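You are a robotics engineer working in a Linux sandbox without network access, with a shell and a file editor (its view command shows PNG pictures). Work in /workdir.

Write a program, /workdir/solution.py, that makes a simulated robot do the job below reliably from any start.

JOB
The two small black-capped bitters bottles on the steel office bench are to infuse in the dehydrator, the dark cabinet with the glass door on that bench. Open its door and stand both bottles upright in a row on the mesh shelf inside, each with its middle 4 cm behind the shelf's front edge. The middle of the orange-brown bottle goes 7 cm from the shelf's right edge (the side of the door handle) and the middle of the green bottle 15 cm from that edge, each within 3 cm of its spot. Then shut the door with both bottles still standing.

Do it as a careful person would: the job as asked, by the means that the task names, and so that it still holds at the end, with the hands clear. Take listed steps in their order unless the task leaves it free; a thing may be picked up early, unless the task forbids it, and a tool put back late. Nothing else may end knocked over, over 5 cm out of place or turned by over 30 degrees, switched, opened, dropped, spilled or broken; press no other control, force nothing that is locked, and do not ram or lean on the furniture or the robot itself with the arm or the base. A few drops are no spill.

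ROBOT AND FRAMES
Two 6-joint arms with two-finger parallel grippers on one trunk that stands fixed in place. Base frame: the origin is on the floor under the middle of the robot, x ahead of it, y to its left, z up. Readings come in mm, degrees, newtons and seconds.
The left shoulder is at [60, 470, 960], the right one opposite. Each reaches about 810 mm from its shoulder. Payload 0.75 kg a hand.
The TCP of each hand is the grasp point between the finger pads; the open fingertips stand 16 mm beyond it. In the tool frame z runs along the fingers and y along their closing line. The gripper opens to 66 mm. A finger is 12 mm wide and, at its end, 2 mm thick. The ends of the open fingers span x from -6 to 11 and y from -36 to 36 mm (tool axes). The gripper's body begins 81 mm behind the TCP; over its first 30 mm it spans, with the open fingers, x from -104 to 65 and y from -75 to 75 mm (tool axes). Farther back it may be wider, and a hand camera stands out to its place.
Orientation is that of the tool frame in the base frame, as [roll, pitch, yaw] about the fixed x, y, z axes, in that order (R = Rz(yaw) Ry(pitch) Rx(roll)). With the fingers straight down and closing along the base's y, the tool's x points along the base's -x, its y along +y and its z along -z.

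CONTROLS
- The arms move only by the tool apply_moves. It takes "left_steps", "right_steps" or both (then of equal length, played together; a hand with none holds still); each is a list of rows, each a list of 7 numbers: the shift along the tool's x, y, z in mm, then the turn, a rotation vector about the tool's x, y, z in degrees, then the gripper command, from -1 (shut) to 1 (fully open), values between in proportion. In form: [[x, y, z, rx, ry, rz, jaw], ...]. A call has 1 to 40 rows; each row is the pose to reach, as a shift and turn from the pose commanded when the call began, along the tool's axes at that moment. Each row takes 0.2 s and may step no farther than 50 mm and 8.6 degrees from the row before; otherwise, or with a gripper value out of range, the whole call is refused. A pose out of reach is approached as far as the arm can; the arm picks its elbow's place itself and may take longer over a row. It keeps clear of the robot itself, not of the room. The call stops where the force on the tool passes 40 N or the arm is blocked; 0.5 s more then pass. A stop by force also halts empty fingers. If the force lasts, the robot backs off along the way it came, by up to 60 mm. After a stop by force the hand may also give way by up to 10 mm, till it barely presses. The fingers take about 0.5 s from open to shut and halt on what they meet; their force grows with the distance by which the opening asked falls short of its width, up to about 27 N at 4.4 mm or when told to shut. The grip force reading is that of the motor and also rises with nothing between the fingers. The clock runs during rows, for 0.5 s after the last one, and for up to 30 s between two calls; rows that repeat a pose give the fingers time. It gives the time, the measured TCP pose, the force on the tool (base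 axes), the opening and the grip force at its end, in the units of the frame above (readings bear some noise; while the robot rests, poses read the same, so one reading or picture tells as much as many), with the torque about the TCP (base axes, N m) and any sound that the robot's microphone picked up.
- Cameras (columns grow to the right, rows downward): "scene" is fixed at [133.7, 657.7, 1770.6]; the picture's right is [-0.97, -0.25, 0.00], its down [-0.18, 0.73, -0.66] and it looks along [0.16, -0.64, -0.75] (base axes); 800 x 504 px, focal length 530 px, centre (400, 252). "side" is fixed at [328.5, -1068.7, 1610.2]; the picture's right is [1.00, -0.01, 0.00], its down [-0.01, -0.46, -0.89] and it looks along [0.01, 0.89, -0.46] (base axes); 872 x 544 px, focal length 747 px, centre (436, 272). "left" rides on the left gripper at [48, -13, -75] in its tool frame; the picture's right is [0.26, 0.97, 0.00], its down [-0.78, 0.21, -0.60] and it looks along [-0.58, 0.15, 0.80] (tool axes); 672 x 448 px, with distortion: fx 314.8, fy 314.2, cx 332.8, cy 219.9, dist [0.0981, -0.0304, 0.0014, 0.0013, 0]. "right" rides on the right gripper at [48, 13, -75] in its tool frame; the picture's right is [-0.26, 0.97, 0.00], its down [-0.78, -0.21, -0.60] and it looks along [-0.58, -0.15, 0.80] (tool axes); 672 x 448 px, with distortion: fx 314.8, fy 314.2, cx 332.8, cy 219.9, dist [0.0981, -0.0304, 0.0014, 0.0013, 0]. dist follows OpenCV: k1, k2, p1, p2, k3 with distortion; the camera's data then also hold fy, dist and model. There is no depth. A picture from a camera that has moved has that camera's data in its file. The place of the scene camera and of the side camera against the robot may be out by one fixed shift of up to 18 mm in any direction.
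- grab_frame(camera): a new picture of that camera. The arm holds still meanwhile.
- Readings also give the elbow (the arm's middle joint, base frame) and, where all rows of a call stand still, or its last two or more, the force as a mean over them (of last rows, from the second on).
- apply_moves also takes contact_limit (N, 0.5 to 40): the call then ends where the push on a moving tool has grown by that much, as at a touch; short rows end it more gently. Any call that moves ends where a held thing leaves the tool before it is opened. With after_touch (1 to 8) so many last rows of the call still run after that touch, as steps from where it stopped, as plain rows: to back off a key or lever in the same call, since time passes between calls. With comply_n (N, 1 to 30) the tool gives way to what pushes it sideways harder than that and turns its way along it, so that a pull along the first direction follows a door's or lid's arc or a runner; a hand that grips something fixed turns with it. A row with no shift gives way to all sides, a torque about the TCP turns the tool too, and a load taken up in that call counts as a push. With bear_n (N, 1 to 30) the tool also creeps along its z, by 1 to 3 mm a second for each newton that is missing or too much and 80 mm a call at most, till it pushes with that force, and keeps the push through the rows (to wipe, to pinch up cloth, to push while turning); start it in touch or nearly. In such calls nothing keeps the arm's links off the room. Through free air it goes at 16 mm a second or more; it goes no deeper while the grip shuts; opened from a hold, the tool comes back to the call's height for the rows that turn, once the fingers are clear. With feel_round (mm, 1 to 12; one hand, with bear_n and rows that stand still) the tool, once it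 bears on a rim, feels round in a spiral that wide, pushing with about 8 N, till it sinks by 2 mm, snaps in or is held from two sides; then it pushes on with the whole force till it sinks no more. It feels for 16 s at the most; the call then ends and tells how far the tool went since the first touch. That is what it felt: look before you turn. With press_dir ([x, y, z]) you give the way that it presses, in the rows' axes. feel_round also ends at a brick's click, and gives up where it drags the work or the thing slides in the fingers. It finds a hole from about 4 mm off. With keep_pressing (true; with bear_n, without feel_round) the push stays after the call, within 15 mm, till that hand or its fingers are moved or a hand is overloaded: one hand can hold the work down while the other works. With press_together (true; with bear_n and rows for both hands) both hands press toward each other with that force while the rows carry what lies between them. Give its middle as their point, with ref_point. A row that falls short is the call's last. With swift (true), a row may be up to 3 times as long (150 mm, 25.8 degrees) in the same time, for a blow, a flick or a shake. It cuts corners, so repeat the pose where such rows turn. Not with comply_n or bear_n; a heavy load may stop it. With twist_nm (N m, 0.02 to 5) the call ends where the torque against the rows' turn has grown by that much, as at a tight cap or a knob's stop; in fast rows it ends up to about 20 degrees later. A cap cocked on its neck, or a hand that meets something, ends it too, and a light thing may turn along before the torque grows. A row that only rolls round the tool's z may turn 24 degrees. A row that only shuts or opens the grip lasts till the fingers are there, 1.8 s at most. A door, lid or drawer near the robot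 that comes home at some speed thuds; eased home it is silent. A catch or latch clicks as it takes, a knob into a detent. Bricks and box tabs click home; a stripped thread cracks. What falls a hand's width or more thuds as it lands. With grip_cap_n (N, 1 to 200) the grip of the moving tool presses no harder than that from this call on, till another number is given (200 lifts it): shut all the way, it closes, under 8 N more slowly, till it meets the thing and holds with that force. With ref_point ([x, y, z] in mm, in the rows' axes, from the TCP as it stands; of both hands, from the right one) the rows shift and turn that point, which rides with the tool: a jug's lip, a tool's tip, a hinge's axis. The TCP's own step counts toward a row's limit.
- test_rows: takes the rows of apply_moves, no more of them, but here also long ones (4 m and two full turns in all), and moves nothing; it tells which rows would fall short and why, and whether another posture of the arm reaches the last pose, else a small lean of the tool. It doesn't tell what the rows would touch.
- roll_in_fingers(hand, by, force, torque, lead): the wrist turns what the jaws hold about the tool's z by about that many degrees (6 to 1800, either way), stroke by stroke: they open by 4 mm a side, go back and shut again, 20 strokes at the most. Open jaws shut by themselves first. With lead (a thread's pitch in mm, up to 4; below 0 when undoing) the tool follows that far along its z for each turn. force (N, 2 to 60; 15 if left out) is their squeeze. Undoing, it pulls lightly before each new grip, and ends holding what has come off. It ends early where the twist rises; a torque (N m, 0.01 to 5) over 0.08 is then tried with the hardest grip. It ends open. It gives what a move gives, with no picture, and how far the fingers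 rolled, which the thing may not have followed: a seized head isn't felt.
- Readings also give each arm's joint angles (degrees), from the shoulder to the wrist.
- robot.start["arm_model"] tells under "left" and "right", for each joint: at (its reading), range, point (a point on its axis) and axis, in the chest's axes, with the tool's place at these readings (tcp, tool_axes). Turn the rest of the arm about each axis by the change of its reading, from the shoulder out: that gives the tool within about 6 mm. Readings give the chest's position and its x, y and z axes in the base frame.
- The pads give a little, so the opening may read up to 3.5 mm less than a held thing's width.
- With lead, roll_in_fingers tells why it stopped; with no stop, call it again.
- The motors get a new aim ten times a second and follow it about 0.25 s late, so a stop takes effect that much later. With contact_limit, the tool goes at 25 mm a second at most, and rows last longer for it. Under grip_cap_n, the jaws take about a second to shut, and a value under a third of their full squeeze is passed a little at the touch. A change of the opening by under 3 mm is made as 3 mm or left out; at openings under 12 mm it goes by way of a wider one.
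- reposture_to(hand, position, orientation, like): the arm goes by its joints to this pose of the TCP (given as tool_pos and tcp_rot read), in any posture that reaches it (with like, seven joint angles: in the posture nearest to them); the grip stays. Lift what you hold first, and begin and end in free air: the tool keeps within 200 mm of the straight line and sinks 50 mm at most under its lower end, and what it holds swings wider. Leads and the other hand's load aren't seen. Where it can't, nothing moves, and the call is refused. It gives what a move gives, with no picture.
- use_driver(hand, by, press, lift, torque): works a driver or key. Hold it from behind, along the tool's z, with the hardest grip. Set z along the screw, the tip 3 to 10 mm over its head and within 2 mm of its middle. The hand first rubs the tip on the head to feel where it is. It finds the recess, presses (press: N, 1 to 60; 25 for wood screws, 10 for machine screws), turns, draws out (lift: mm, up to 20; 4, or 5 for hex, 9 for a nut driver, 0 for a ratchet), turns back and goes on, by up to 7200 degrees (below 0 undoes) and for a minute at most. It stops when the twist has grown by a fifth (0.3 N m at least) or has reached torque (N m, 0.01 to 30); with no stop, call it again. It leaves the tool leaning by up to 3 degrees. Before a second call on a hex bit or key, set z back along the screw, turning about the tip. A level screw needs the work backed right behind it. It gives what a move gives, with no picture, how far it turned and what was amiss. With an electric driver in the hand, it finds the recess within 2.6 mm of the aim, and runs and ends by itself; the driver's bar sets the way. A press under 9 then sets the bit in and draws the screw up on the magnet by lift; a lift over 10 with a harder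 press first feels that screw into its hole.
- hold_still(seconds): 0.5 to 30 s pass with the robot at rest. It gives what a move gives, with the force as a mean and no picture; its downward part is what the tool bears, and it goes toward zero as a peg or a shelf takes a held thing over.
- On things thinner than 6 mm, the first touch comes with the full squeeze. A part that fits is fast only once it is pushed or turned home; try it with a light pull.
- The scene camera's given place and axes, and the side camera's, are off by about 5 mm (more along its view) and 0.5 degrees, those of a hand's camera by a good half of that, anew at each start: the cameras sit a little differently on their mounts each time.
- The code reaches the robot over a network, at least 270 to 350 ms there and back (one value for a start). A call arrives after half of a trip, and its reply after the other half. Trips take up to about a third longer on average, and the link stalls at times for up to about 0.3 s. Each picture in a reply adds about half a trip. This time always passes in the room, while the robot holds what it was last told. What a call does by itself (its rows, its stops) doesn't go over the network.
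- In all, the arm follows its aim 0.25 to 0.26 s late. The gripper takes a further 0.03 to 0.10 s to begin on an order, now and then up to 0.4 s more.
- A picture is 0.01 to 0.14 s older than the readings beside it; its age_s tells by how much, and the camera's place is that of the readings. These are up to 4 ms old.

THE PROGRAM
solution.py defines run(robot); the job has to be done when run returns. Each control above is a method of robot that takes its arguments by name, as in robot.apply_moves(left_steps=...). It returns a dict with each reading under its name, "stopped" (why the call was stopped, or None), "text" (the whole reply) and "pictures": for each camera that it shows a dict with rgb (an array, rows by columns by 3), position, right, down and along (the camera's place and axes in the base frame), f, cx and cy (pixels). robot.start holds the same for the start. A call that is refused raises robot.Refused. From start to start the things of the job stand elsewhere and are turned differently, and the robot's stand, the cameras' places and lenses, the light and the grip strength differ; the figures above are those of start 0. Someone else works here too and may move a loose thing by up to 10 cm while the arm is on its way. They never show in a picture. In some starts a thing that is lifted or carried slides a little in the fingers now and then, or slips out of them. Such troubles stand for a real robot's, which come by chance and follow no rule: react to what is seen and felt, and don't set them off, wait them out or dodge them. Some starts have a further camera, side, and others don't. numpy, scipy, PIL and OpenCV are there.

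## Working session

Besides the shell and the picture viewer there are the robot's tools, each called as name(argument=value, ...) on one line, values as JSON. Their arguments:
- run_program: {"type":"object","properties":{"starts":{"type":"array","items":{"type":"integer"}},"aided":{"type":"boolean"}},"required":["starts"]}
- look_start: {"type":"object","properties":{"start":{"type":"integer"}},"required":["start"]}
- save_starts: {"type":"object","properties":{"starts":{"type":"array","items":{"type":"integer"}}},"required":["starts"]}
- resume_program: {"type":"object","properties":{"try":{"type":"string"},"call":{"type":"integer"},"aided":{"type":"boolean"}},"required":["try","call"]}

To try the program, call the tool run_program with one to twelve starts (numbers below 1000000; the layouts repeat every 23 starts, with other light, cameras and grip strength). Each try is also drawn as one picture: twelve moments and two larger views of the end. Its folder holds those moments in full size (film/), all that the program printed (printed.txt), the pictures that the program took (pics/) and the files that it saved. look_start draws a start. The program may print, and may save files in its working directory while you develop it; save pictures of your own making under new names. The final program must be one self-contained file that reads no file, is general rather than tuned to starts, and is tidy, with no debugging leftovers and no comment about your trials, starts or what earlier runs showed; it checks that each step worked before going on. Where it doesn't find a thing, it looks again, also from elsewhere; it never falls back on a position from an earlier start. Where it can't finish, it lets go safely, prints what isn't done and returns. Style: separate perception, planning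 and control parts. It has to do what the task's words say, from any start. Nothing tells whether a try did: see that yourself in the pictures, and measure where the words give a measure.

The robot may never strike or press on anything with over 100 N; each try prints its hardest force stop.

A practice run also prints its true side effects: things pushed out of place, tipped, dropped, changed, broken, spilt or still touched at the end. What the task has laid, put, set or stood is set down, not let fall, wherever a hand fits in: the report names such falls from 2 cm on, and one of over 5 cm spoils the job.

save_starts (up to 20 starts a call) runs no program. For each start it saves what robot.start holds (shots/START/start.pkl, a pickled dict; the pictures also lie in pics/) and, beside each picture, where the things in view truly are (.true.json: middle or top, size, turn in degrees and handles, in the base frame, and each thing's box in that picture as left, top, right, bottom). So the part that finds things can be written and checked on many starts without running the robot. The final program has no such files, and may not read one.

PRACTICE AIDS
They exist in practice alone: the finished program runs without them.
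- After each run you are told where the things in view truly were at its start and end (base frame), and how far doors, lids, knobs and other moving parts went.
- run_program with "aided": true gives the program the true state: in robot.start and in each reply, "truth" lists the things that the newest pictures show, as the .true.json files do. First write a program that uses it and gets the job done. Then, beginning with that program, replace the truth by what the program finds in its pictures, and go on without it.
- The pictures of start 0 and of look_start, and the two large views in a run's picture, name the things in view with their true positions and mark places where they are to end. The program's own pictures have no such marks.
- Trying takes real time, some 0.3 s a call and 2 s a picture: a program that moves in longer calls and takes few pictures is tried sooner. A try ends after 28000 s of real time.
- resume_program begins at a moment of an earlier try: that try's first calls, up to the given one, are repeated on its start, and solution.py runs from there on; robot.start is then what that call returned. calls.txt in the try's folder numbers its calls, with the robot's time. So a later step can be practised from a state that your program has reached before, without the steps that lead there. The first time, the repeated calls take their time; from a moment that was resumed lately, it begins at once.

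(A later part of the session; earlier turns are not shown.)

```bash
cd /workdir; ls; wc -l src/*.py; cat runs/012_start2006/trace.txt | head -150
```

```text
__pycache__
ba.py
ba2.pkl
ba2.py
ba3.pkl
ba3.py
build.sh
cal.py
cal2.py
col.py
data.py
dev.py
ed.py
exlib.py
fake.py
fing.py
fr.py
fr2.py
fr3.py
kin0.py
lib0.py
mc.py
meas1.py
mont.py
ov.py
pf.sh
pics
pm.sh
prog.py
rect.py
rep.py
runs
shots
sm.py
solution.py
src
start0
summ.py
t1.py
t10.py
t2.py
t20.py
t21.py
t22.py
t23.py
t24.py
t25.py
t26.py
t27.py
t28.py
t29.py
t3.py
t4.py
t5.py
t6.py
t7.py
t8.py
t9.py
tips.py
v
  310 src/0_model.py
  708 src/1_perception.py
  390 src/2_planning.py
  587 src/3_control.py
   90 src/9_debug.py
 2085 total
  #3 see scene 168/260 door 0.0
    spot scene orange False (array([-140. , -402.1,   -0.2]), array([0., 0., 1.]))
    spot scene green False (array([ -24.8, -424.9,   -0.2]), array([0., 0., 1.]))
PARK left
  #4 t=24 r n=10 way [-268.8 -249.8  259.4    9.9   44.4] lag [-0.37, 0.4, 0.42, 0.03, -0.76, -0.14] trim [0. 0. 0. 0. 0. 0.] F [0.0, 1.0, 6.1] w 65.9  
      miss [-2.9 -3.   9.4 -0.1 -0.6]
  #5 see right 122/149 door 0.0 [-21.7  -4.7  -4.8] [-0.  -0.1 -0.   2.4  0.2  0.9]
  #6 t=28 r n=7 way [-197.5 -273.4  254.7   19.8   34.8] lag [-0.13, -2.01, 0.35, -0.47, -0.58, 0.1] trim [-0.3  0.6  0.2  0.2 -0.3 -0.1] F [4.3, 15.8, 6.5] w 65.9  
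      miss [-0.1 -1.6  4.7 -0.2 -0.2]
  #7 see right 75/110 door 0.0 [ 1.4 -0.3  2.1] [-0.1 -0.2 -0.3  2.7  0.3  0.6]
choose right 65 21s
OPEN_DOOR
LOCATE ['orange', 'green']
  #8 see scene 163/260 door 0.0
    spot scene orange False False
    spot scene green False (array([ -25. , -424.2,    0. ]), array([0., 0., 1.]))
  #9 see side 83/153 door 0.0
    spot side orange False (array([-143. , -403.3,    0.1]), array([0., 0., 1.]))
SWING_DOOR 65
  #10 jaw 28 -> 28.1 way [-195.7 -274.8  256.7   20.    34.6]  
  #11 t=38 r n=9 way [ -85.5 -302.8  173.3   -4.6   15.5] lag [0.06, 0.21, -1.06, -1.04, 0.98, 0.57] trim [-0.3  0.8  0.5  0.2 -0.6 -0. ] F [-7.4, -13.0, -0.6] w 28.1  
      miss [-0.4 -1.2  3.6  0.4  0.5]
  #12 see right 30/37 door 0.0 [ 1.3 -1.5 -2.9] [-0.2  0.1 -0.4  2.8 -0.3  0.4]
  #13 t=40 r n=5 way [ -64.6 -304.4  165.2   -5.2   15. ] lag [0.05, -0.62, -0.86, -0.4, -0.05, -0.03] trim [-0.2  1.3  0.4 -0.2 -0.1  0.3] F [-9.1, -11.7, -0.4] w 28.1  
      miss [ 1.2 -1.2  0.7 -0.2 -0. ]
  #14 t=43 r n=7 way [ -26.6 -306.6  153.5   -5.1   14.8] lag [-0.13, -0.95, -0.89, -0.04, -0.25, -0.36] trim [-0.1  1.3  0.4 -0.2 -0.1  0.2] F [-7.6, -7.2, 0.3] w 28.1  
      miss [ 0.6  0.  -0.7 -0.1 -0.2]
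  #15 see scene 152/239 door -0.0
    spot scene orange False False
    spot scene green False False
  #16 see side 155/246 door -0.0
    spot side orange False (array([-144. , -403.7,    0.3]), array([0., 0., 1.]))
    spot side green False False
  #17 jaw 0 -> 6.3 way [ -25.9 -306.5  153.9   -5.    14.8]  
  #18 t=53 r n=30 way [-267.4 -125.1  152.3    9.1   14.6] lag [0.99, -1.02, -0.93, -0.01, -0.26, -0.34] trim [-0.   1.2  0.4  0.  -0.2  0. ] F [5.4, -13.1, 0.7] w 5.2  
      miss [ 7.9 -2.8 -1.9 -0.9 -0.4]
  #19 t=56 r n=12 way [-277.1  -98.8  152.5   13.9   14.6] lag [0.93, -1.28, -0.55, -0.05, -0.52, -0.41] trim [-0.   1.2  0.4  0.  -0.2  0. ] F [4.5, -19.4, -1.6] w 5.2  
      miss [ 8.1 -2.  -1.7 -1.1 -0.4]
  #20 t=58 r n=1 way [-277.1  -98.4  152.1   13.9   14.6] lag [0.0, -1.9, -0.31, -0.22, 0.03, 0.1] trim [-0.   1.2  0.4  0.  -0.2  0. ] F [1.6, -13.5, -2.7] w 5.2  
  #21 jaw 28 -> 28.1 way [-277.   -98.5  152.8   13.8   14.6]  
  #22 t=62 r n=10 way [-334.2 -110.8  162.1   14.    14.4] lag [0.05, -3.44, 0.05, 0.29, 0.07, 0.4] trim [-0.   1.2  0.4  0.  -0.2  0. ] F [-0.4, 20.2, -1.5] w 28.1  
      miss [-0.8  1.5 -5.7  0.2 -0.2]
MEASURE_DOOR
  #23 t=67 r n=13 way [-267.5 -244.6  289.7    9.8   34.7] lag [-0.56, -2.56, -0.66, 0.49, -0.37, -0.75] trim [-0.1  0.7  0.4  0.2 -0.2  0.2] F [-0.7, 3.8, -6.6] w 28.1  
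      miss [-1.6  2.2 -0.3 -0.2 -0.3]
  #24 jaw 66 -> 65.9 way [-266.7 -245.1  290.1   10.    35.1]  
  #25 see right 141/186 door 63.6 [ 1.3 -0.8  1. ] [-0.2 -0.1 -0.4  2.9 -0.2  0.4]
  #25 see right 67/107 door 28.4 [0. 0. 0.] [-0.2 -0.1 -0.4  2.9 -0.2  0.4]
  #26 see scene 211/356 door 64.6
LOCATE ('orange', 'green')
  #27 see scene 206/356 door 64.6
    spot scene orange False (array([-142. , -401.6,   -0.1]), array([0., 0., 1.]))
    spot scene green False (array([ -26.7, -424.4,    0. ]), array([0., 0., 1.]))
SHELVE orange
PICK_UP orange
  #28 jaw 66 -> 65.9 way [-266.6 -245.8  293.    10.    34.9]  
  #29 t=78 r n=13 way [-211.  -399.4  130.7   -5.8  -14.6] lag [0.15, 0.22, -0.0, -0.85, 0.56, 0.59] trim [-0.4  0.5  0.5  0.5 -0.3 -0.2] F [-0.2, 1.9, 6.4] w 65.9  
      miss [ 1.2 -3.9  0.8 -0.8  0.4]
  #30 t=79 r n=3 way [-211.5 -397.3  129.7   -5.4  -15. ] lag [0.35, -0.38, -0.45, -0.45, 0.16, 0.29] trim [-0.2  0.9  0.4  0.2 -0.2  0.1] F [-1.3, -9.1, 5.9] w 65.9  
      miss [ 0.7 -1.8 -0.2 -0.4 -0. ]
  #31 see right 25/36 door 64.6 [-0.   0.3  1.2] [-0.1  0.2 -0.6  2.6 -0.1  0.6]
    standing orange (array([-137.5, -402.5,   -2.8]), 'by', array([ 4.5, -0.9, -2.8])) [0.66, 0.79]
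  #32 t=82 r n=8 way [-168.1 -401.8  131.    -5.1  -14.8] lag [-0.1, 0.32, -0.89, -0.51, 0.34, 0.23] trim [-0.1  0.8  0.3  0.1 -0.2  0.3] F [-6.9, -8.5, 5.4] w 65.9  
      miss [-0.1 -1.7  2.3 -0.1  0.2]
  #33 see right 0/15 door 64.6 [0. 0. 0.] [-0.1 -0.  -0.4  2.6 -0.   0.5]
    standing orange (array([-136.5, -402.6,   -1.5]), 'by', array([-0.1,  0.3, -0.2])) [0.78, 0.8]
  #34 t=85 r n=7 way [-134.  -401.6  131.    -5.2  -15. ] lag [-0.29, -0.38, -0.33, -0.61, 0.01, 0.44] trim [-0.   1.3  0.2  0.  -0.   0.4] F [-6.3, -8.4, 4.7] w 65.9  
      miss [ 0.2  1.1  1.7 -0.2 -0. ]
  #35 jaw 0 -> 28.1 way [-133.  -400.7  131.2   -4.9  -15.2]  
  #36 see right 0/21 door 64.6 [0. 0. 0.] [-0.1 -0.1 -0.4  2.6  0.   0.5]
    held orange (array([-134.5, -400.3,   -0.2]), array([-0.,  0.]), 'by', array([1.7, 2.3, 0.6]), 'tool', array([ 0.9,  0.3, -1.9])) [0.84, 0.84]
BRING [-134.5 -400.3   18.    -5. ] 8.0
  #37 t=90 r n=5 way [-131.5 -400.7  149.2   -4.8  -15.5] lag [0.18, -3.05, -0.84, -0.0, 0.13, -0.77] trim [-0.1  1.4  0.5 -0.2  0.   0.6] F [-1.5, 0.3, -14.7] w 28.1  
      miss [ 1.4 -0.1 -0.2  0.2 -0.3]
  #38 see right 0/28 door 64.6 [0. 0. 0.] [-0.1 -0.1 -0.4  2.6  0.   0.5]
    held orange (array([-132. , -399.5,   17.7]), array([-0.4, -0.3]), 'by', array([ 0.3,  0.1, -0.1]), 'tool', array([ 1.1,  0.4, -1.6])) [0.81, 0.79]
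CARRY [ -62. -253.   18.   -5.]
BRING [-132.6 -371.8   17.8   -3.4] 16.0
  #39 t=92 r n=4 way [-132.  -372.4  151.9   -3.6  -15.4] lag [0.01, -0.53, -0.72, -0.53, 0.07, 0.04] trim [ 0.1  1.2  0.5  0.2 -0.1  0.2] F [-5.4, -11.7, 3.6] w 27.4  
      miss [-0.6 -0.2  2.7 -0.2 -0.2]
  #40 see right 0/28 door 64.6 [0. 0. 0.] [-0.1 -0.1 -0.4  2.6  0.   0.5]
    held orange (array([-132. , -373.7,   -0.4]), array([0. , 0.7]), 'by', array([  1.3,  -0.2, -20.9]), 'tool', array([21.5,  0.2, -5.9])) [0.33, 0.5, 0.66, 0.79]
!! SETBACK the orange bottle has slid in the fingers
LET_GO
PUT_BACK
  #41 t=95 r n=5 way [-132.3 -369.3  168.2   -3.2  -15.1] lag [0.21, -2.96, -1.15, -0.18, 0.55, 0.13] trim [ 0.   1.3  0.6 -0.  -0.2  0.3] F [0.7, -0.6, -14.9] w 27.8  
      miss [ 0.2  0.1 -1.9  0.1  0.3]
  #42 see right 23/41 door 64.6 [ 0.2  0.4 -0.6] [-0.1 -0.1 -0.4  2.6 -0.1  0.5]
    held orange (array([-133.1, -372.5,   15.5]), array([0.5, 1.7]), 'by', array([0.3, 0.2, 0.1]), 'tool', array([21.5,  0.4, -5.6])) [0.74, 0.78]
  #43 t=98 r n=6 way [-135.2 -398.7  167.5   -4.9  -15. ] lag [-0.22, -2.76, -0.39, -0.7, 0.8, 0.04] trim [ 0.   1.3  0.5  0.1 -0.1  0.4] F [5.7, 13.1, -11.6] w 27.8  
      miss [-0.6 -0.6 -2.7  0.1  0.4]
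  #44 see right 0/50 door 64.6 [0. 0. 0.] [-0.1 -0.1 -0.4  2.6 -0.1  0.5]
    held orange (array([-136.2, -402.2,   14.9]), array([0.5, 1.4]), 'by', array([ 0.1, -0.6, -0.5]), 'tool', array([22. , -0.2, -5.6])) [0.75, 0.74]
SET_DOWN
  #45 t=100 r n=3 way [-135.4 -399.1  163.1   -4.9  -15.2] lag [0.15, -0.55, 0.03, -0.71, 0.9, 0.06] trim [ 0.   1.3  0.3 -0.   0.1  0.4] F [1.7, 0.8, 4.3] w 27.8  
      miss [ 0.9 -0.5  0.4  0.   0.2]
  #46 t=103 r n=8 way [-137.4 -399.4  151.3   -5.2  -17. ] lag [0.05, 0.16, 0.28, -0.16, -0.38, 0.63] trim [ 0.1  1.4  0.3 -0.   0.2  0.4] F [1.6, -0.1, 14.1] w 27.8  
      miss [-1.1 -0.8 10.6 -0.3 -1.6]
RELEASE
  #47 t=104 r n=1 way [-137.6 -399.8  151.9   -5.3  -17.1] lag [0.0, -1.26, -0.31, -0.12, -0.09, -0.2] trim [ 0.1  1.4  0.3 -0.   0.2  0.4] F [3.7, -0.4, 1.7] w 27.8  
  #48 jaw 54 -> 53.6 way [-137.6 -399.8  151.9   -5.3  -17.1]  
  #49 t=108 r n=8 way [-185.8 -394.5  148.7   -5.2  -17.1] lag [-0.01, -2.36, 0.03, 0.09, 0.09, -0.1] trim [ 0.1  1.4  0.3 -0.   0.2  0.4] F [5.6, 10.9, -9.2] w 53.6  
      miss [-0.7  0.9 -3.2  0.1  0. ]
LOCATE ('orange', 'green')
  #50 see scene 211/356 door 64.6
    spot scene orange False (array([-141.7, -399.3,   -0. ]), array([0., 0., 1.]))
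    spot scene green False (array([ -26.7, -424.9,   -0.2]), array([0., 0., 1.]))
SHELVE orange
PICK_UP orange
  #51 jaw 66 -> 65.5 way [-186.  -395.   148.9   -5.2  -17.1]  
  #52 t=113 r n=4 way [-211.6 -393.6  131.9   -4.9  -15.4] lag [0.33, -0.19, 0.04, 0.62, 0.05, 0.22] trim [-0.   1.   0.2 -0.   0.1  0.3] F [1.8, 2.1, 7.0] w 65.5  
      miss [ 0.3 -0.4  1.9  0.1 -0.4]
  #53 see right 28/41 door 64.6 [-0.1 -0.4  0. ] [-0.1 -0.1 -0.4  2.6 -0.1  0.6]
    standing orange (array([-135.3, -400.1,   -1.4]), 'by', array([ 6.4, -0.8, -1.4])) [0.63, 0.75]
  #54 t=116 r n=8 way [-166.5 -397.8  130.2   -5.2  -15.4] lag [-0.09, -0.54, -0.53, -0.31, -0.41, 0.06] trim [0.1 1.1 0.2 0.3 0.  0.4] F [-4.7, -9.5, 4.5] w 65.5  
      miss [ 0.2 -0.2  1.1 -0.2 -0.4]
  #55 see right 0/13 door 64.6 [0. 0. 0.] [-0.1 -0.2 -0.3  2.6 -0.1  0.6]
    standing orange (array([-135.5, -400.2,   -0.8]), 'by', array([-0.4,  0.2,  0.1])) [0.82, 0.82]
  #56 t=120 r n=7 way [-133.4 -399.6  130.3   -5.   -15. ] lag [-0.25, -0.48, -0.51, -0.48, -0.05, -0.13] trim [ 0.1  1.1  0.3  0.3 -0.2  0.4] F [-8.2, -8.3, 4.4] w 65.5  
      miss [-0.   0.7  0.7  0.  -0. ]
  #57 jaw 0 -> 28.1 way [-132.7 -397.7  131.6   -4.9  -15.3]  
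  #58 see right 0/20 door 64.6 [0. 0. 0.] [-0.1 -0.2 -0.3  2.6 -0.1  0.5]
    held orange (array([-133.4, -397.6,    0.2]), array([-0.,  0.]), 'by', array([2. , 2.5, 0.6]), 'tool', array([ 1.2, -0.1, -1.1])) [0.83, 0.84]
BRING [-133.4 -397.6   18.    -5. ] 8.0
  #59 t=124 r n=5 way [-131.9 -395.9  150.9   -4.8  -15.3] lag [-0.05, -2.62, -0.72, -0.26, 0.55, 0.03] trim [ 0.1  1.1  0.4  0.2 -0.2  0.3] F [0.6, 2.2, -16.3] w 28.1  
      miss [ 0.6  0.9  1.4  0.2 -0. ]
  #60 see right 0/26 door 64.6 [0. 0. 0.] [-0.1 -0.2 -0.3  2.6 -0.1  0.5]
    held orange (array([-132.6, -396.2,   20.2]), array([-0. ,  0.2]), 'by', array([0. , 0.3, 0.8]), 'tool', array([ 0.4,  0.2, -0.9])) [0.82, 0.84]
CARRY [ -62. -253.   18.   -5.]
BRING [-136.3 -375.8   19.6   -3.4] 16.0
  #61 t=126 r n=4 way [-135.8 -375.5  149.3   -3.5  -15.1] lag [0.04, -0.85, -0.87, -0.62, 0.22, -0.31] trim [ 0.1  1.2  0.5  0.3 -0.1  0.4] F [-5.3, -11.0, 1.1] w 28.1  
      miss [-0.3 -0.3 -0.9 -0.2  0.2]
  #62 see right 0/28 door 64.6 [0. 0. 0.] [-0.1 -0.2 -0.3  2.6 -0.1  0.5]
    held orange (array([-137. , -374.9,   19. ]), array([0.2, 0.1]), 'by', array([-0.2,  0.5,  0.3]), 'tool', array([ 0.1,  0.7, -1. ])) [0.78, 0.8]
BRING [ -62. -253.   18.   -5.] 16.0
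  #63 t=130 r n=11 way [ -62.7 -253.2  149.9   -4.7  -15.3] lag [-0.28, -0.7, -1.42, -0.34, 0.2, -0.56] trim [ 0.1  1.1  0.5  0.1 -0.1  0.2] F [-9.3, -13.9, 0.4] w 27.4  
      miss [-1.6 -0.2  1.5  0.3 -0.1]
  #64 see right 0/8 door 64.6 [0. 0. 0.] [-0.1 -0.2 -0.3  2.6 -0.1  0.5]
    held orange (array([ -63.6, -251.7,   14.8]), array([-0.1, -0.1]), 'by', array([-0.2,  0.5, -4.8]), 'tool', array([ 4.6,  1.2, -2.5])) [0.66, 0.74]
BRING [ -62. -253.   97.   -5.] 8.0
  #65 t=135 r n=13 way [ -60.5 -253.2  233.3   -5.   -15.3] lag [-0.13, -3.85, -0.79, -0.6, 0.18, -0.09] trim [-0.   1.3  0.3  0.1 -0.1 -0.1] F [0.1, 2.1, -12.0] w 27.4  
      miss [ 0.4  0.2  1.1 -0.  -0. ]
  #66 see right 0/25 door 64.6 [0. 0. 0.] [-0.1 -0.2 -0.3  2.6 -0.1  0.5]
    held orange (array([ -62.2, -251.9,   98.3]), array([-0. ,  0.1]), 'by', array([-0.7,  0.2,  0.1]), 'tool', array([ 4.3,  1.4, -3.1])) [0.64, 0.71, 0.66, 0.73, 0.2, 0.52]
BRING [ -36. -253.   97.   -5.] 8.0
  #67 t=138 r n=6 way [ -34.  -253.5  231.3   -5.2  -15.1] lag [-0.19, -1.29, -0.88, -1.18, 0.03, 0.05] trim [-0.   1.3  0.4  0.1 -0.1 -0.1] F [-11.3, -15.5, -3.0] w 27.4  
      miss [ 0.2  0.2 -0.7 -0.2  0.1]
  #68 see right 0/8 door 64.6 [0. 0. 0.] [-0.1 -0.2 -0.3  2.6 -0.1  0.5]
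    held orange (array([ -33.2, -252.7,   97.2]), array([-1.9, -0. ]), 'by', array([-1.8, -0.9,  0.8]), 'tool', array([ 3.1,  0.3, -4.5])) [0.63, 0.79]
BRING [   0.7 -253.    97.    -5. ] 8.0
```

```bash
cd /workdir; cat src/0_model.py
```

```text
"""Stand the two bitters bottles on the dehydrator's shelf and shut its door.

The parts, in order: models (geometry, robot, dehydrator, bottle), perception,
planning, control, and the job itself. Lengths are in mm and angles in degrees.

Most of the work is done in the cabinet frame: its origin is the foot of the door's
hinge on the bench top, x points into the cabinet, y to the left and z up.
A "way" is a hand pose in that frame: [x, y, z, yaw, pitch], pitch positive downward.
A "stop" is a place of a carried bottle: [x, y, z of its foot, yaw of the hand].
"""
from copy import copy, deepcopy
from dataclasses import dataclass, field, replace
from functools import cache

import cv2
import numpy as np
from scipy.ndimage import map_coordinates
from scipy.spatial.transform import Rotation

# ======================================================================================
# Models: geometry
# ======================================================================================

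X, Y, Z = np.eye(3)


def rot(axis, angle):
    """Rotation matrices about the axis 0, 1 or 2, for any array of angles."""
    angle = np.radians(angle)
    i, j = (axis + 1) % 3, (axis + 2) % 3
    R = np.zeros(np.shape(angle) + (3, 3))
    R[..., axis, axis] = 1
    R[..., i, i] = R[..., j, j] = np.cos(angle)
    R[..., j, i] = np.sin(angle)
    R[..., i, j] = -np.sin(angle)
    return R


def pose(R, p):
    T = np.zeros(np.broadcast_shapes(np.shape(R)[:-2], np.shape(p)[:-1]) + (4, 4))
    T[..., :3, :3], T[..., :3, 3], T[..., 3, 3] = R, p, 1
    return T


def inverse(T):
    R = np.swapaxes(T[..., :3, :3], -1, -2)
    return pose(R, -(R @ T[..., :3, 3:])[..., 0])


def transform(T, points):
    """Points (n, 3) under one pose or under each of many."""
    return points @ np.swapaxes(T[..., :3, :3], -1, -2) + T[..., None, :3, 3]


def nudge(six):
    """The pose that a shift and a rotation vector stand for."""
    return pose(Rotation.from_rotvec(six[3:], degrees=True).as_matrix(), six[:3])


def shift_and_turn(T):
    """The shift and the rotation vector of a pose."""
    turn = Rotation.from_matrix(T[..., :3, :3]).as_rotvec(degrees=True)
    return np.concatenate([T[..., :3, 3], turn], -1)


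def length(v):
    return np.sqrt((v * v).sum(-1))


def unit(v):
    return v / np.maximum(length(v), 1e-9)[..., None]


def ramp(value, low, high):
    return np.clip((value - low) / (high - low), 0, 1)


def grid(*axes):
    """All combinations of the given values, one to a row."""
    return np.stack(np.meshgrid(*axes, indexing="ij"), -1).reshape(-1, len(axes)).astype(float)


def way_pose(way):
    way = np.asarray(way, float)
    return pose(rot(2, way[..., 3]) @ rot(1, 90 + way[..., 4]), way[..., :3])


def way_of(T):
    """The way nearest to a hand pose."""
    yaw = np.degrees(np.arctan2(-T[0, 1], T[1, 1]))
    ahead = rot(2, -yaw) @ T[:3, 2]
    return np.array([*T[:3, 3], yaw, np.degrees(np.arctan2(-ahead[2], ahead[0]))])


def moved(way, ahead=0.0, up=0.0, along=0.0):
    """A way shifted level ahead, straight up, and along the fingers."""
    way = np.array(way, float)
    way[..., :3] += ahead * rot(2, way[..., 3])[..., 0] + up * Z + along * way_pose(way)[..., :3, 2]
    return way


# ======================================================================================
# Models: robot
# ======================================================================================

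SIDES = ("right", "left")
SHOULDER = {"right": np.array([60.0, -470, 960]), "left": np.array([60.0, 470, 960])}
UPPER_ARM = np.array([59.55, 0, 300])
FOREARM = 300.0
HAND = 199.75
FULL_OPENING = 66.0
JOINT_LOW = np.array([-105.0, -100, 20, -174, 10, -174])
JOINT_HIGH = np.array([105.0, 69, 166, 174, 125, 174])
# Sag in degrees for each mm that a degree of the joint lifts the hand; friction in degrees, and its rise with the sag.
SAG = np.array([0, 0.19, 0.07, 0.07, 0.04, 0])
LOAD_SAG = np.array([0, 0.07, 0.03, 0.2, 0.12, 0])
FRICTION = np.array([0.15, 0.15, 0.4, 0.22, 0.15, 0.07])
FRICTION_RISE = np.array([0, 0.5, 0.1, 0, 0, 0])


def other_side(side):
    return SIDES[1 - SIDES.index(side)]


def joints_of(reading, side):
    """The six joint angles, with the same sense of turning for both arms."""
    q = np.delete(np.array(reading[f"{side}_joint angles"], float), 2)
    return q if side == "right" else q * [-1, 1, 1, -1, 1, -1]


def tool_of(reading, side):
    R = Rotation.from_euler("xyz", reading[f"{side}_tcp_rot"], degrees=True).as_matrix()
    return pose(R, reading[f"{side}_tool_pos"])


def links(q, side):
    """The poses of upper arm, forearm and tool in the base frame."""
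    upper = rot(2, q[..., 0]) @ rot(1, q[..., 1])
    fore = upper @ rot(1, q[..., 2]) @ rot(2, q[..., 3])
    tool = fore @ rot(1, q[..., 4]) @ rot(2, q[..., 5])
    elbow = SHOULDER[side] + upper @ UPPER_ARM
    tip = elbow + FOREARM * fore[..., 2] + HAND * tool[..., 2]
    return pose(upper, SHOULDER[side]), pose(fore, elbow), pose(tool, tip)


def forward(q, side):
    return links(q, side)[2]


def solve_joints(T, side):
    """Joint angles for tool poses, elbow up; out of reach, the arm is taken as stretched."""
    wrist = T[..., :3, 3] - HAND * T[..., :3, 2] - SHOULDER[side]
    upper, kink = length(UPPER_ARM), np.arctan2(UPPER_ARM[0], UPPER_ARM[2])
    bend = np.arccos(np.clip((length(wrist) ** 2 - upper ** 2 - FOREARM ** 2) / (2 * upper * FOREARM), -1, 1))
    lean = np.arctan2(length(wrist[..., :2]), wrist[..., 2])
    lean = lean - np.arctan2(FOREARM * np.sin(bend), upper + FOREARM * np.cos(bend))
    arm = np.degrees([np.arctan2(wrist[..., 1], wrist[..., 0]), lean - kink, bend + kink])
    M = np.swapaxes(rot(2, arm[0]) @ rot(1, arm[1] + arm[2]), -1, -2) @ T[..., :3, :3]
    hand = np.degrees([np.arctan2(M[..., 1, 2], M[..., 0, 2]), np.arccos(np.clip(M[..., 2, 2], -1, 1)),
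                       np.arctan2(M[..., 2, 1], -M[..., 2, 0])])
    return np.stack([*arm, *hand], -1)


def joint_lag(q, side, loaded):
    """How far the joints hang behind their commands by weight, and how much more friction holds them back."""
    steps = 0.5 * np.eye(6)
    rise = (forward(q[..., None, :] + steps, side) - forward(q[..., None, :] - steps, side))[..., 2, 3]
    sag = (SAG + loaded * LOAD_SAG) * rise
    return sag, FRICTION + FRICTION_RISE * np.abs(sag)


def finger_balls(opening):
    """Balls (x, y, z, radius) that fill the two fingers, in the tool frame."""
    balls = []
    for z in (14.5, 8, 0, -9, -20, -32, -45):
        part = (16 - z) / 61
        radius = 1.5 + 9.5 * part
        for x in np.linspace(-6 - 14 * part + radius, 11 + 12 * part - radius, 3):
            balls += [[x, s * (opening / 2 + radius), z, radius] for s in (1, -1)]
    balls += [[x, s * (opening / 2 + 17), -66, 16] for x in (-9, 11) for s in (1, -1)]
    return np.array(balls)


def hand_balls(side, opening):
    """Fingers, rail, motor, bracket and camera, in the tool frame."""
    camera_y = 13 if side == "right" else -13
    body = [[x, y, -96, 15] for x in (-10, 10) for y in (-62, -40, -14, 14, 40, 62)]
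    body += [[0, 0, z, r] for z, r in ((-125, 34), (-160, 34), (-200, 42))]
    body += [[-84, 0, -116, 25], [-84, 0, -138, 25], [-52, 0, -130, 25]]
    body += [[34, camera_y, -95, 10], [53, camera_y, -84, 15]]
    return np.vstack([finger_balls(opening), body])


UPPER_BALLS = np.array([[0, 0, z, 28] for z in (110, 155, 200, 245)] + [[0, 0, 290, 36]], float)
FORE_BALLS = np.array([[0, 0, z, r] for z, r in ((0, 44), (45, 42), (90, 30), (130, 28), (170, 28),
                                                 (205, 36), (250, 40))], float)


def arm_balls(q, side, opening):
    """Centres (base frame) and radii of balls that cover an arm."""
    parts = (UPPER_BALLS, FORE_BALLS, hand_balls(side, opening))
    centres = [transform(T, balls[:, :3]) for T, balls in zip(links(q, side), parts)]
    return np.concatenate(centres, -2), np.concatenate([balls[:, 3] for balls in parts])


# ======================================================================================
# Models: dehydrator and bottles
# ======================================================================================

BENCH_HEIGHT = 900.0
BENCH_FRONT, BENCH_RIGHT = -185.0, -465.0
MIDDLE = -166.0
SHELF_HEIGHT, SHELF_FRONT, SHELF_RIGHT = 64.0, 25.0, -316.0
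RIM_BACK, RIM_TOP, TAB_TOP, CEILING = 31.0, 73.0, 91.5, 260.0
DOOR_WIDTH = 334.0
HANDLE, HANDLE_RADIUS = np.array([-34.0, -306, 0]), 5.2

# Boxes are given as [lowest corner, highest corner].
CABINET_BOXES = np.array([
    [[1, -335.4, CEILING], [410, 3.4, 329]],            # hood with the control panel
    [[12, -335, 0], [410, -326, CEILING]],              # right wall
    [[12, -6, 0], [410, 3, CEILING]],                   # left wall
    [[12, -335, 0], [410, 3, 31]],                      # floor
    [[335, -335, 0], [410, 3, CEILING]],                # back wall
    [[15, -205.5, 61], [29, -126.5, TAB_TOP]],          # the shelf's pull tab
    [[26.8, -311, 60], [RIM_BACK, -21, RIM_TOP]],       # its front rim
    [[26.8, -316, 60], [325, -307, RIM_TOP]],           # its right rim
], float)
KEEP_OUT_BOXES = np.array([
    [[-7, -280, 281], [1, -252, 309]],                  # the DRY key
    [[-130, 30, 0], [500, 1500, 220]],                  # the things left of the cabinet
    [[480, -2000, 0], [600, 2000, 1000]],               # the wall behind it
], float)
DOOR_BOX = np.array([[0, -DOOR_WIDTH, 12], [8, 2.5, 258]], float)
HANDLE_BOXES = np.array([
    [[-39, -311, 85], [-29, -301, 188]],
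    [[-34, -311, 180], [0, -301, 190]],
    [[-34, -311, 80], [0, -301, 90]],
], float)

COLOURS = ("orange", "green")
SPOT = {"orange": np.array([SHELF_FRONT + 40, SHELF_RIGHT + 70, SHELF_HEIGHT]),
        "green": np.array([SHELF_FRONT + 40, SHELF_RIGHT + 150, SHELF_HEIGHT])}
SPOT_TOLERANCE = 30.0
BODY_RADIUS, SHOULDER_FOOT = 34.0, 92.0
CAP_RADIUS, CAP_FOOT, CAP_TOP = 15.7, 114.0, 145.0


def door_pose(angle):
    return pose(rot(2, -np.asarray(angle, float)), np.zeros(3))


def box_distance(points, box):
    beyond = np.maximum(box[0] - points, points - box[1])
    return length(np.maximum(beyond, 0)) + np.minimum(beyond.max(-1), 0)


@dataclass
class Bottle:
    """A bottle: the middle of its base, and the direction from there to its cap."""
    foot: np.ndarray
    axis: np.ndarray = field(default_factory=Z.copy)

    @property
    def upright(self):
        return self.axis[2] > 0.95

    @property
    def on_shelf(self):
        return self.foot[0] > SHELF_FRONT and -326 < self.foot[1] < -6 and self.foot[2] > SHELF_HEIGHT - 15

    @property
    def past_rim(self):
        return self.on_shelf and self.foot[0] > RIM_BACK + BODY_RADIUS + 3

    @property
    def floor(self):
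        """The height of what it stands on, or is held over."""
        return SHELF_HEIGHT if self.on_shelf else 0.0

    def at(self, height):
        return self.foot + np.multiply.outer(height, self.axis)

    def under(self, T):
        return Bottle(transform(T, self.foot[None])[0], T[:3, :3] @ self.axis)

    def ring(self, height, radius, count):
        first = unit(np.cross(self.axis, X if abs(self.axis[0]) < 0.7 else Y))
        turn = np.linspace(0, 2 * np.pi, count, endpoint=False)[:, None]
        return self.at(height) + radius * (np.cos(turn) * first + np.sin(turn) * np.cross(self.axis, first))

    def balls(self):
        """Balls (x, y, z, radius) that fill the bottle."""
        core = np.c_[self.at(np.array([34.0, 56, 78, 116, 129])), [BODY_RADIUS] * 3 + [CAP_RADIUS] * 2]
        base = np.c_[self.ring(4, BODY_RADIUS - 4, 16), np.full(16, 4)]
        top = np.c_[self.ring(CAP_TOP - 3, CAP_RADIUS - 3, 6), np.full(6, 3)]
        return np.vstack([core, base, top])

    def distance(self, points):
        height = (points - self.foot) @ self.axis
        radial = length(points - self.at(height))

        def drum(radius, low, high):
            out = np.stack([radial - radius, np.maximum(low - height, height - high)], -1)
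            return length(np.maximum(out, 0)) + np.minimum(out.max(-1), 0)

        slope = unit(np.array([CAP_FOOT - SHOULDER_FOOT, BODY_RADIUS - CAP_RADIUS]))
        shoulder = (radial - BODY_RADIUS) * slope[0] + (height - SHOULDER_FOOT) * slope[1]
        body = np.maximum(drum(BODY_RADIUS, 0, CAP_FOOT), shoulder)
        return np.minimum(body, drum(CAP_RADIUS, CAP_FOOT, CAP_TOP))
```

```bash
cd /workdir; cat runs/012_start2006/trace.txt | sed -n '150,260p' | cut -c1-210
```

```text
BRING [   0.7 -253.    97.    -5. ] 8.0
  #69 t=141 r n=7 way [   4.9 -254.5  231.1   -5.1  -13.4] lag [-0.05, -1.23, -1.15, -0.31, 0.1, 0.06] trim [-0.   1.2  0.6 -0.1 -0.2 -0. ] F [-12.7, -16.2, -2.6] w 27.4  
      miss [ 0.6 -0.5  0.1 -0.1 -0.1]
  #70 see right 0/24 door 64.6 [0. 0. 0.] [-0.1 -0.2 -0.3  2.6 -0.1  0.5]
    held orange (array([   1.7, -254. ,   96.9]), array([-0.1,  0.1]), 'by', array([ 0.1,  0.1, -0.2]), 'tool', array([ 3.3,  0.5, -4.5])) [0.69, 0.65]
BRING [  37.3 -253.    97.    -5. ] 8.0
  #71 t=144 r n=7 way [  40.8 -255.3  231.7   -5.   -13.1] lag [-0.09, -1.0, -1.44, -0.66, 0.2, -0.07] trim [ 0.   1.2  0.6  0.1 -0.2  0.1] F [-14.8, -17.1, -4.7] w 27.4  
      miss [-0.1 -1.1  0.5 -0.   0.1]
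  #72 see right 0/3 door 64.6 [0. 0. 0.] [-0.1 -0.2 -0.3  2.6 -0.1  0.5]
    held orange (array([  37.2, -253.8,   97.7]), array([ 0.1, -0.2]), 'by', array([0.2, 0.2, 0.2]), 'tool', array([ 3.1,  0.7, -4.2])) [0.69, 0.71]
BRING [  74. -253.   97.   -5.] 8.0
  #73 t=147 r n=7 way [  76.5 -254.7  232.9   -4.8  -13.4] lag [-0.14, -1.01, -1.52, -0.24, 0.16, -0.46] trim [ 0.1  1.3  0.4 -0.  -0.1  0.1] F [-17.3, -18.6, -4.6] w 27.4  
      miss [-0.7 -0.3  1.9  0.2 -0.2]
  #74 see right 0/0 door 64.6 [0. 0. 0.] [-0.1 -0.2 -0.3  2.6 -0.1  0.5]
    held orange (array([  73.3, -252.4,   98. ]), array([-0.2, -0.4]), 'by', array([-0.4,  0.4, -0.9]), 'tool', array([ 3.9,  1.1, -4.8])) [0.77, 0.81]
SET_DOWN
  #75 t=150 r n=6 way [  77.1 -253.3  208.6   -4.6  -13.1] lag [-0.18, -1.4, -0.07, -1.0, 0.74, 0.4] trim [ 0.1  1.5  0.2  0.1 -0.1 -0.2] F [2.1, 1.4, 4.2] w 27.4  
      miss [ 0.2  1.4 -0.3  0.2  0.2]
  #76 t=152 r n=8 way [  76.4 -255.1  200.3   -4.8  -14.5] lag [-0.08, -0.7, 0.42, -0.26, 0.45, 0.68] trim [0.1 1.5 0.3 0.1 0.1 0. ] F [-2.0, -2.3, 8.1] w 27.4  
      miss [-0.5 -0.3 13.5 -0.  -1.3]
RELEASE
  #77 t=153 r n=1 way [  75.7 -254.1  200.3   -4.7  -14.5] lag [-0.1, -2.17, -0.49, -0.18, 0.07, 0.1] trim [0.1 1.5 0.3 0.1 0.1 0. ] F [-3.6, -4.5, -2.1] w 27.4  
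  #78 jaw 54 -> 54.4 way [  76.2 -254.2  199.4   -4.8  -14.1]  
  #79 t=159 r n=18 way [ -49.  -241.4  193.7   -5.1  -13.7] lag [0.01, -3.78, 0.57, -0.35, 0.02, 0.66] trim [0.1 1.5 0.3 0.1 0.1 0. ] F [10.0, 18.1, -5.0] w 54.4  
      miss [ 0.5  2.3 -5.7 -0.3  0.3]
LOCATE ('orange', 'green')
  #80 see scene 182/351 door 64.6
    spot scene green False (array([ -26.6, -424.4,    0. ]), array([0., 0., 1.]))
  #81 t=164 r n=10 way [-130.9 -290.   249.5    9.8   34.8] lag [-0.2, -2.48, -1.18, 0.45, 0.22, -0.6] trim [-0.   1.   0.6 -0.1 -0.   0.4] F [1.6, 2.5, -7.3] w 54.4  
      miss [ 0.2 -0.2 -0.5 -0.2 -0.2]
  #82 jaw 66 -> 65.9 way [-130.9 -290.4  250.3   10.    34.9]  
  #83 see right 68/83 door 64.6 [-0.2  0.3 -1.5] [-0.1 -0.1 -0.3  2.9  0.1  0.5]
    spot right orange False (array([  66.9, -253.2,   64.5]), array([0., 0., 1.]))
SHELVE green
PICK_UP green
  #84 jaw 66 -> 65.9 way [-131.2 -290.6  250.2    9.9   35.2]  
  #85 t=173 r n=11 way [ -99.  -432.5  130.3    4.9   -9.8] lag [-0.09, -0.15, -0.25, -0.46, 0.48, -0.11] trim [-0.1  1.   0.5  0.1  0.1  0.1] F [1.1, 2.2, 7.5] w 65.9  
      miss [-0.8 -1.8  0.3 -0.1  0.2]
  #86 see right 26/40 door 64.6 [-1.   1.6  1.5] [ 0.1 -0.2 -0.3  2.6  0.4  0.8]
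    standing green (array([ -23.4, -423.7,    1.4]), 'by', array([3.2, 0.7, 1.4])) [0.75, 0.73]
  #87 t=176 r n=8 way [ -56.7 -426.4  132.4    5.   -10.3] lag [-0.24, -0.53, -0.78, -0.32, -0.25, -0.09] trim [-0.   1.2  0.3 -0.   0.2 -0.1] F [-8.8, -6.8, 2.8] w 65.9  
      miss [-0.3  0.4  1.7  0.  -0.3]
  #88 see right 24/35 door 64.6 [-0.6  0.2  0.4] [ 0.1 -0.4 -0.   2.6  0.4  0.9]
    standing green (array([ -23.4, -423.3,    1.5]), 'by', array([0.7, 0.7, 0.8])) [0.78, 0.74]
  #89 t=179 r n=7 way [ -21.5 -423.   132.     5.   -10.1] lag [-0.1, -0.56, -0.76, -0.23, 0.14, 0.25] trim [-0.1  1.3  0.4 -0.   0.  -0.2] F [-10.9, -7.1, 3.3] w 65.9  
      miss [ 0.4  0.2  1.2  0.  -0.1]
  #90 jaw 0 -> 27.8 way [ -20.4 -422.8  132.4    4.9  -10.1]  
  #91 see right 0/6 door 64.6 [0. 0. 0.] [ 0.1 -0.3  0.   2.7  0.3  1. ]
    held green (array([ -22.5, -423.1,    1.6]), array([-0., -0.]), 'by', array([1.4, 0.3, 0.7]), 'tool', array([ 0.5, -0.1, -2.2])) [0.75, 0.66]
BRING [ -22.5 -423.1   18.     5. ] 8.0
  #92 t=183 r n=5 way [ -19.2 -425.8  151.2    4.3  -10.2] lag [0.04, -3.32, -0.91, -0.73, 0.27, -0.08] trim [-0.   1.3  0.4  0.   0.1 -0. ] F [0.9, 0.5, -15.6] w 26.6  
      miss [ 1.2 -3.3  2.3 -0.7 -0.2]
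  #93 see right 0/8 door 64.6 [0. 0. 0.] [ 0.1 -0.3  0.   2.7  0.3  1. ]
    held green (array([ -15.2, -423.5,   18.2]), array([-4.9, -0.8]), 'by', array([-4.9,  0.6, -2.6]), 'tool', array([ 2.2,  0.8, -7.5])) [0.56, 0.73]
CARRY [ -62. -164.   18.   15.]
BRING [ -34.3 -405.2   18.1    1.7] 16.0
  #94 t=186 r n=4 way [ -27.9 -404.8  152.5    1.9   -5.6] lag [0.07, -3.31, -1.22, 0.09, 0.2, 0.05] trim [ 0.1  1.4  0.5 -0.4  0.1 -0. ] F [0.4, 0.8, -15.0] w 26.6  
      miss [-0.9  0.7  1.6  0.2 -0.3]
  #95 see right 0/5 door 64.6 [0. 0. 0.] [ 0.1 -0.3  0.   2.7  0.3  1. ]
    held green (array([ -35.1, -404.8,   19.1]), array([-0.3,  0.3]), 'by', array([-0.6,  0.2, -0.5]), 'tool', array([ 2.6,  1. , -8.2])) [0.71, 0.7]
BRING [ -63.7 -351.8   18.     6.5] 16.0
  #96 t=189 r n=6 way [ -56.1 -351.3  150.8    6.6   -5.3] lag [0.12, -1.04, -1.17, -0.09, 0.53, -0.33] trim [ 0.   1.5  0.5 -0.2  0.   0.1] F [-7.6, -10.4, 1.3] w 26.6  
      miss [-0.3  0.3 -0.6  0.1 -0. ]
  #97 see right 0/1 door 64.6 [0. 0. 0.] [ 0.1 -0.3  0.   2.7  0.3  1. ]
    held green (array([ -64.7, -352.1,   16.5]), array([-0.,  0.]), 'by', array([-0.8, -0.9, -1. ]), 'tool', array([ 3.5,  0.3, -9.1])) [0.68, 0.75]
BRING [ -62.9 -257.7   18.    10.8] 16.0
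  #98 t=192 r n=9 way [ -53.7 -255.3  152.3   10.6   -5.4] lag [0.13, -1.35, -0.83, -0.34, 0.11, 0.16] trim [-0.   1.5  0.4 -0.1 -0.  -0.1] F [-7.5, -13.5, 0.1] w 26.6  
      miss [ 0.6  0.7 -0.  -0.1 -0.1]
  #99 see right 0/37 door 64.6 [0. 0. 0.] [ 0.1 -0.3  0.   2.7  0.3  1. ]
    held green (array([ -62.7, -256.4,   17.3]), array([-0.2,  0.3]), 'by', array([-0.8,  0.9, -0.6]), 'tool', array([ 4. ,  1.3, -9.8])) [0.67, 0.69]
BRING [ -62. -164.   18.   15.] 16.0
  #100 t=195 r n=8 way [ -52.8 -162.5  154.2   14.8   -5.4] lag [0.1, -1.25, -1.03, -0.45, 0.07, 0.54] trim [-0.   1.3  0.6 -0.1 -0.1  0. ] F [-9.7, -17.9, -0.7] w 26.6  
      miss [-0.1  0.1  1.2 -0.2 -0.1]
  #101 see right 24/38 door 64.6 [-0.2  0.8 -2.3] [ 0.1 -0.2  0.1  2.7  0.1  0.9]
    held green (array([ -62.4, -165.4,   17.2]), array([-0. ,  0.7]), 'by', array([-0.1, -0.9,  0.2]), 'tool', array([  3.8,   0.5, -10. ])) [0.71, 0.73]
BRING [ -62. -164.  104.   15.] 8.0
  #102 t=200 r n=13 way [ -53.8 -161.3  240.4   15.1   -5.3] lag [0.03, -4.2, -1.15, -0.69, 0.17, 0.28] trim [-0.1  1.4  0.7 -0.2 -0.2  0.4] F [1.8, 3.4, -13.6] w 26.6  
      miss [-1.2  0.4  1.7  0.1  0. ]
  #103 see right 0/29 door 64.6 [0. 0. 0.] [ 0.1 -0.2  0.1  2.7  0.1  0.9]
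    held green (array([ -63.3, -163.5,  106.1]), array([0. , 0.1]), 'by', array([-0.1,  0.1,  0.4]), 'tool', array([  3.4,   0.6, -10. ])) [0.76, 0.76]
BRING [ -36. -164.  104.   15.] 8.0
  #104 t=202 r n=6 way [ -25.5 -162.3  237.8   14.9   -5.3] lag [-0.05, -1.42, -1.15, -0.79, 0.05, -0.31] trim [-0.1  1.5  0.7 -0.4 -0.2  0.6] F [-11.3, -17.6, -2.8] w 26.6  
      miss [ 1.1 -0.5 -0.5 -0.1 -0. ]
  #105 see right 0/14 door 64.6 [0. 0. 0.] [ 0.1 -0.2  0.1  2.7  0.1  0.9]
    held green (array([ -35.1, -163.6,  103. ]), array([-0. , -0.1]), 'by', array([-0.2,  0.4, -0.5]), 'tool', array([  3.9,   1.1, -10.1])) [0.72, 0.77]
BRING [   0.7 -164.   104.    15. ] 8.0
  #106 t=206 r n=7 way [  10.2 -162.5  237.6   15.1   -5.4] lag [-0.1, -1.29, -1.66, 0.15, 0.11, -0.84] trim [-0.1  1.4  0.8 -0.3 -0.2  0.5] F [-13.3, -17.6, -4.0] w 26.6  
      miss [-0.1 -0.3 -1.2  0.1 -0.1]
  #107 see right 0/19 door 64.6 [0. 0. 0.] [ 0.1 -0.2  0.1  2.7  0.1  0.9]
    held green (array([   1. , -164. ,  102.9]), array([-0.1, -0. ]), 'by', array([ 0.3, -0.1,  0.1]), 'tool', array([ 3.8,  0.9, -9.8])) [0.75, 0.77]
BRING [  37.3 -164.   104.    15. ] 8.0
  #108 t=208 r n=7 way [  46.8 -161.2  238.    15.    -5.2] lag [-0.2, -1.68, -0.91, -0.6, 0.03, 0.24] trim [-0.   1.4  0.6 -0.  -0.2  0. ] F [-16.8, -20.2, -4.6] w 26.6  
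      miss [ 0.3  1.  -0.7 -0.   0.1]
  #109 see right 0/1 door 64.6 [0. 0. 0.] [ 0.1 -0.2  0.1  2.7  0.1  0.9]
    held green (array([  37.9, -163.7,  103.7]), array([0. , 0.2]), 'by', array([ 0.4, -0.6,  0.4]), 'tool', array([ 3.4,  0.3, -9.5])) [0.76, 0.81]
!! SETBACK there is no room for the bottle as it hangs now
LET_GO
PUT_BACK
  #110 t=211 r n=3 way [  47.6 -162.   235.1   14.9   -4.8] lag [-0.03, -3.89, -0.27, -1.21, 0.2, 0.6] trim [-0.1  1.3  0.8 -0.2 -0.2  0.2] F [13.7, 19.6, -2.8] w 26.6  
      miss [ 1.4 -0.4 -3.2 -0.1  0.5]
  #111 see right 0/1 door 64.6 [0. 0. 0.] [ 0.1 -0.2  0.1  2.7  0.1  0.9]
    held green (array([  37. , -164.8,  101. ]), array([0.3, 0.5]), 'by', array([-0.9,  0.4,  0.1]), 'tool', array([  3.3,   0.9, -10.3])) [0.74, 0.81]
  #112 t=214 r n=7 way [   9.5 -162.5  242.3   15.    -5.5] lag [0.11, -4.34, -0.24, -1.03, 0.42, 0.46] trim [ 0.   1.2  0.8 -0.5 -0.1  0.5] F [16.3, 23.2, -4.1] w 26.6  
      miss [-0.9 -0.5  4.   0.  -0.2]
  #113 see right 0/18 door 64.6 [0. 0. 0.] [ 0.1 -0.2  0.1  2.7  0.1  0.9]
    held green (array([   0. , -164.2,  108.1]), array([-0.2,  0. ]), 'by', array([-0. ,  0.2,  0.1]), 'tool', array([  3.2,   1. , -10.3])) [0.76, 0.78]
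  #114 t=217 r n=7 way [ -28.1 -161.9  240.5   15.5   -5.5] lag [0.1, -4.04, -0.73, -0.35, 0.71, -0.19] trim [-0.   1.4  0.9 -0.6 -0.1  0.8] F [13.6, 22.0, -3.6] w 26.6  
      miss [-1.8  0.3  2.4  0.5 -0.2]
  #115 see right 0/18 door 64.6 [0. 0. 0.] [ 0.1 -0.2  0.1  2.7  0.1  0.9]
    held green (array([ -36.4, -164.6,  105.4]), array([-0.3,  0.2]), 'by', array([ 0.9, -0.7, -1. ]), 'tool', array([ 4.2,  0.1, -9.7])) [0.78, 0.79]
  #116 t=219 r n=6 way [ -53.1 -160.2  238.8   15.    -5.7] lag [0.09, -4.71, -0.06, 0.09, 0.09, -0.2] trim [-0.   1.6  0.6 -0.3  0.1  0.6] F [13.4, 21.9, -4.6] w 26.6  
```

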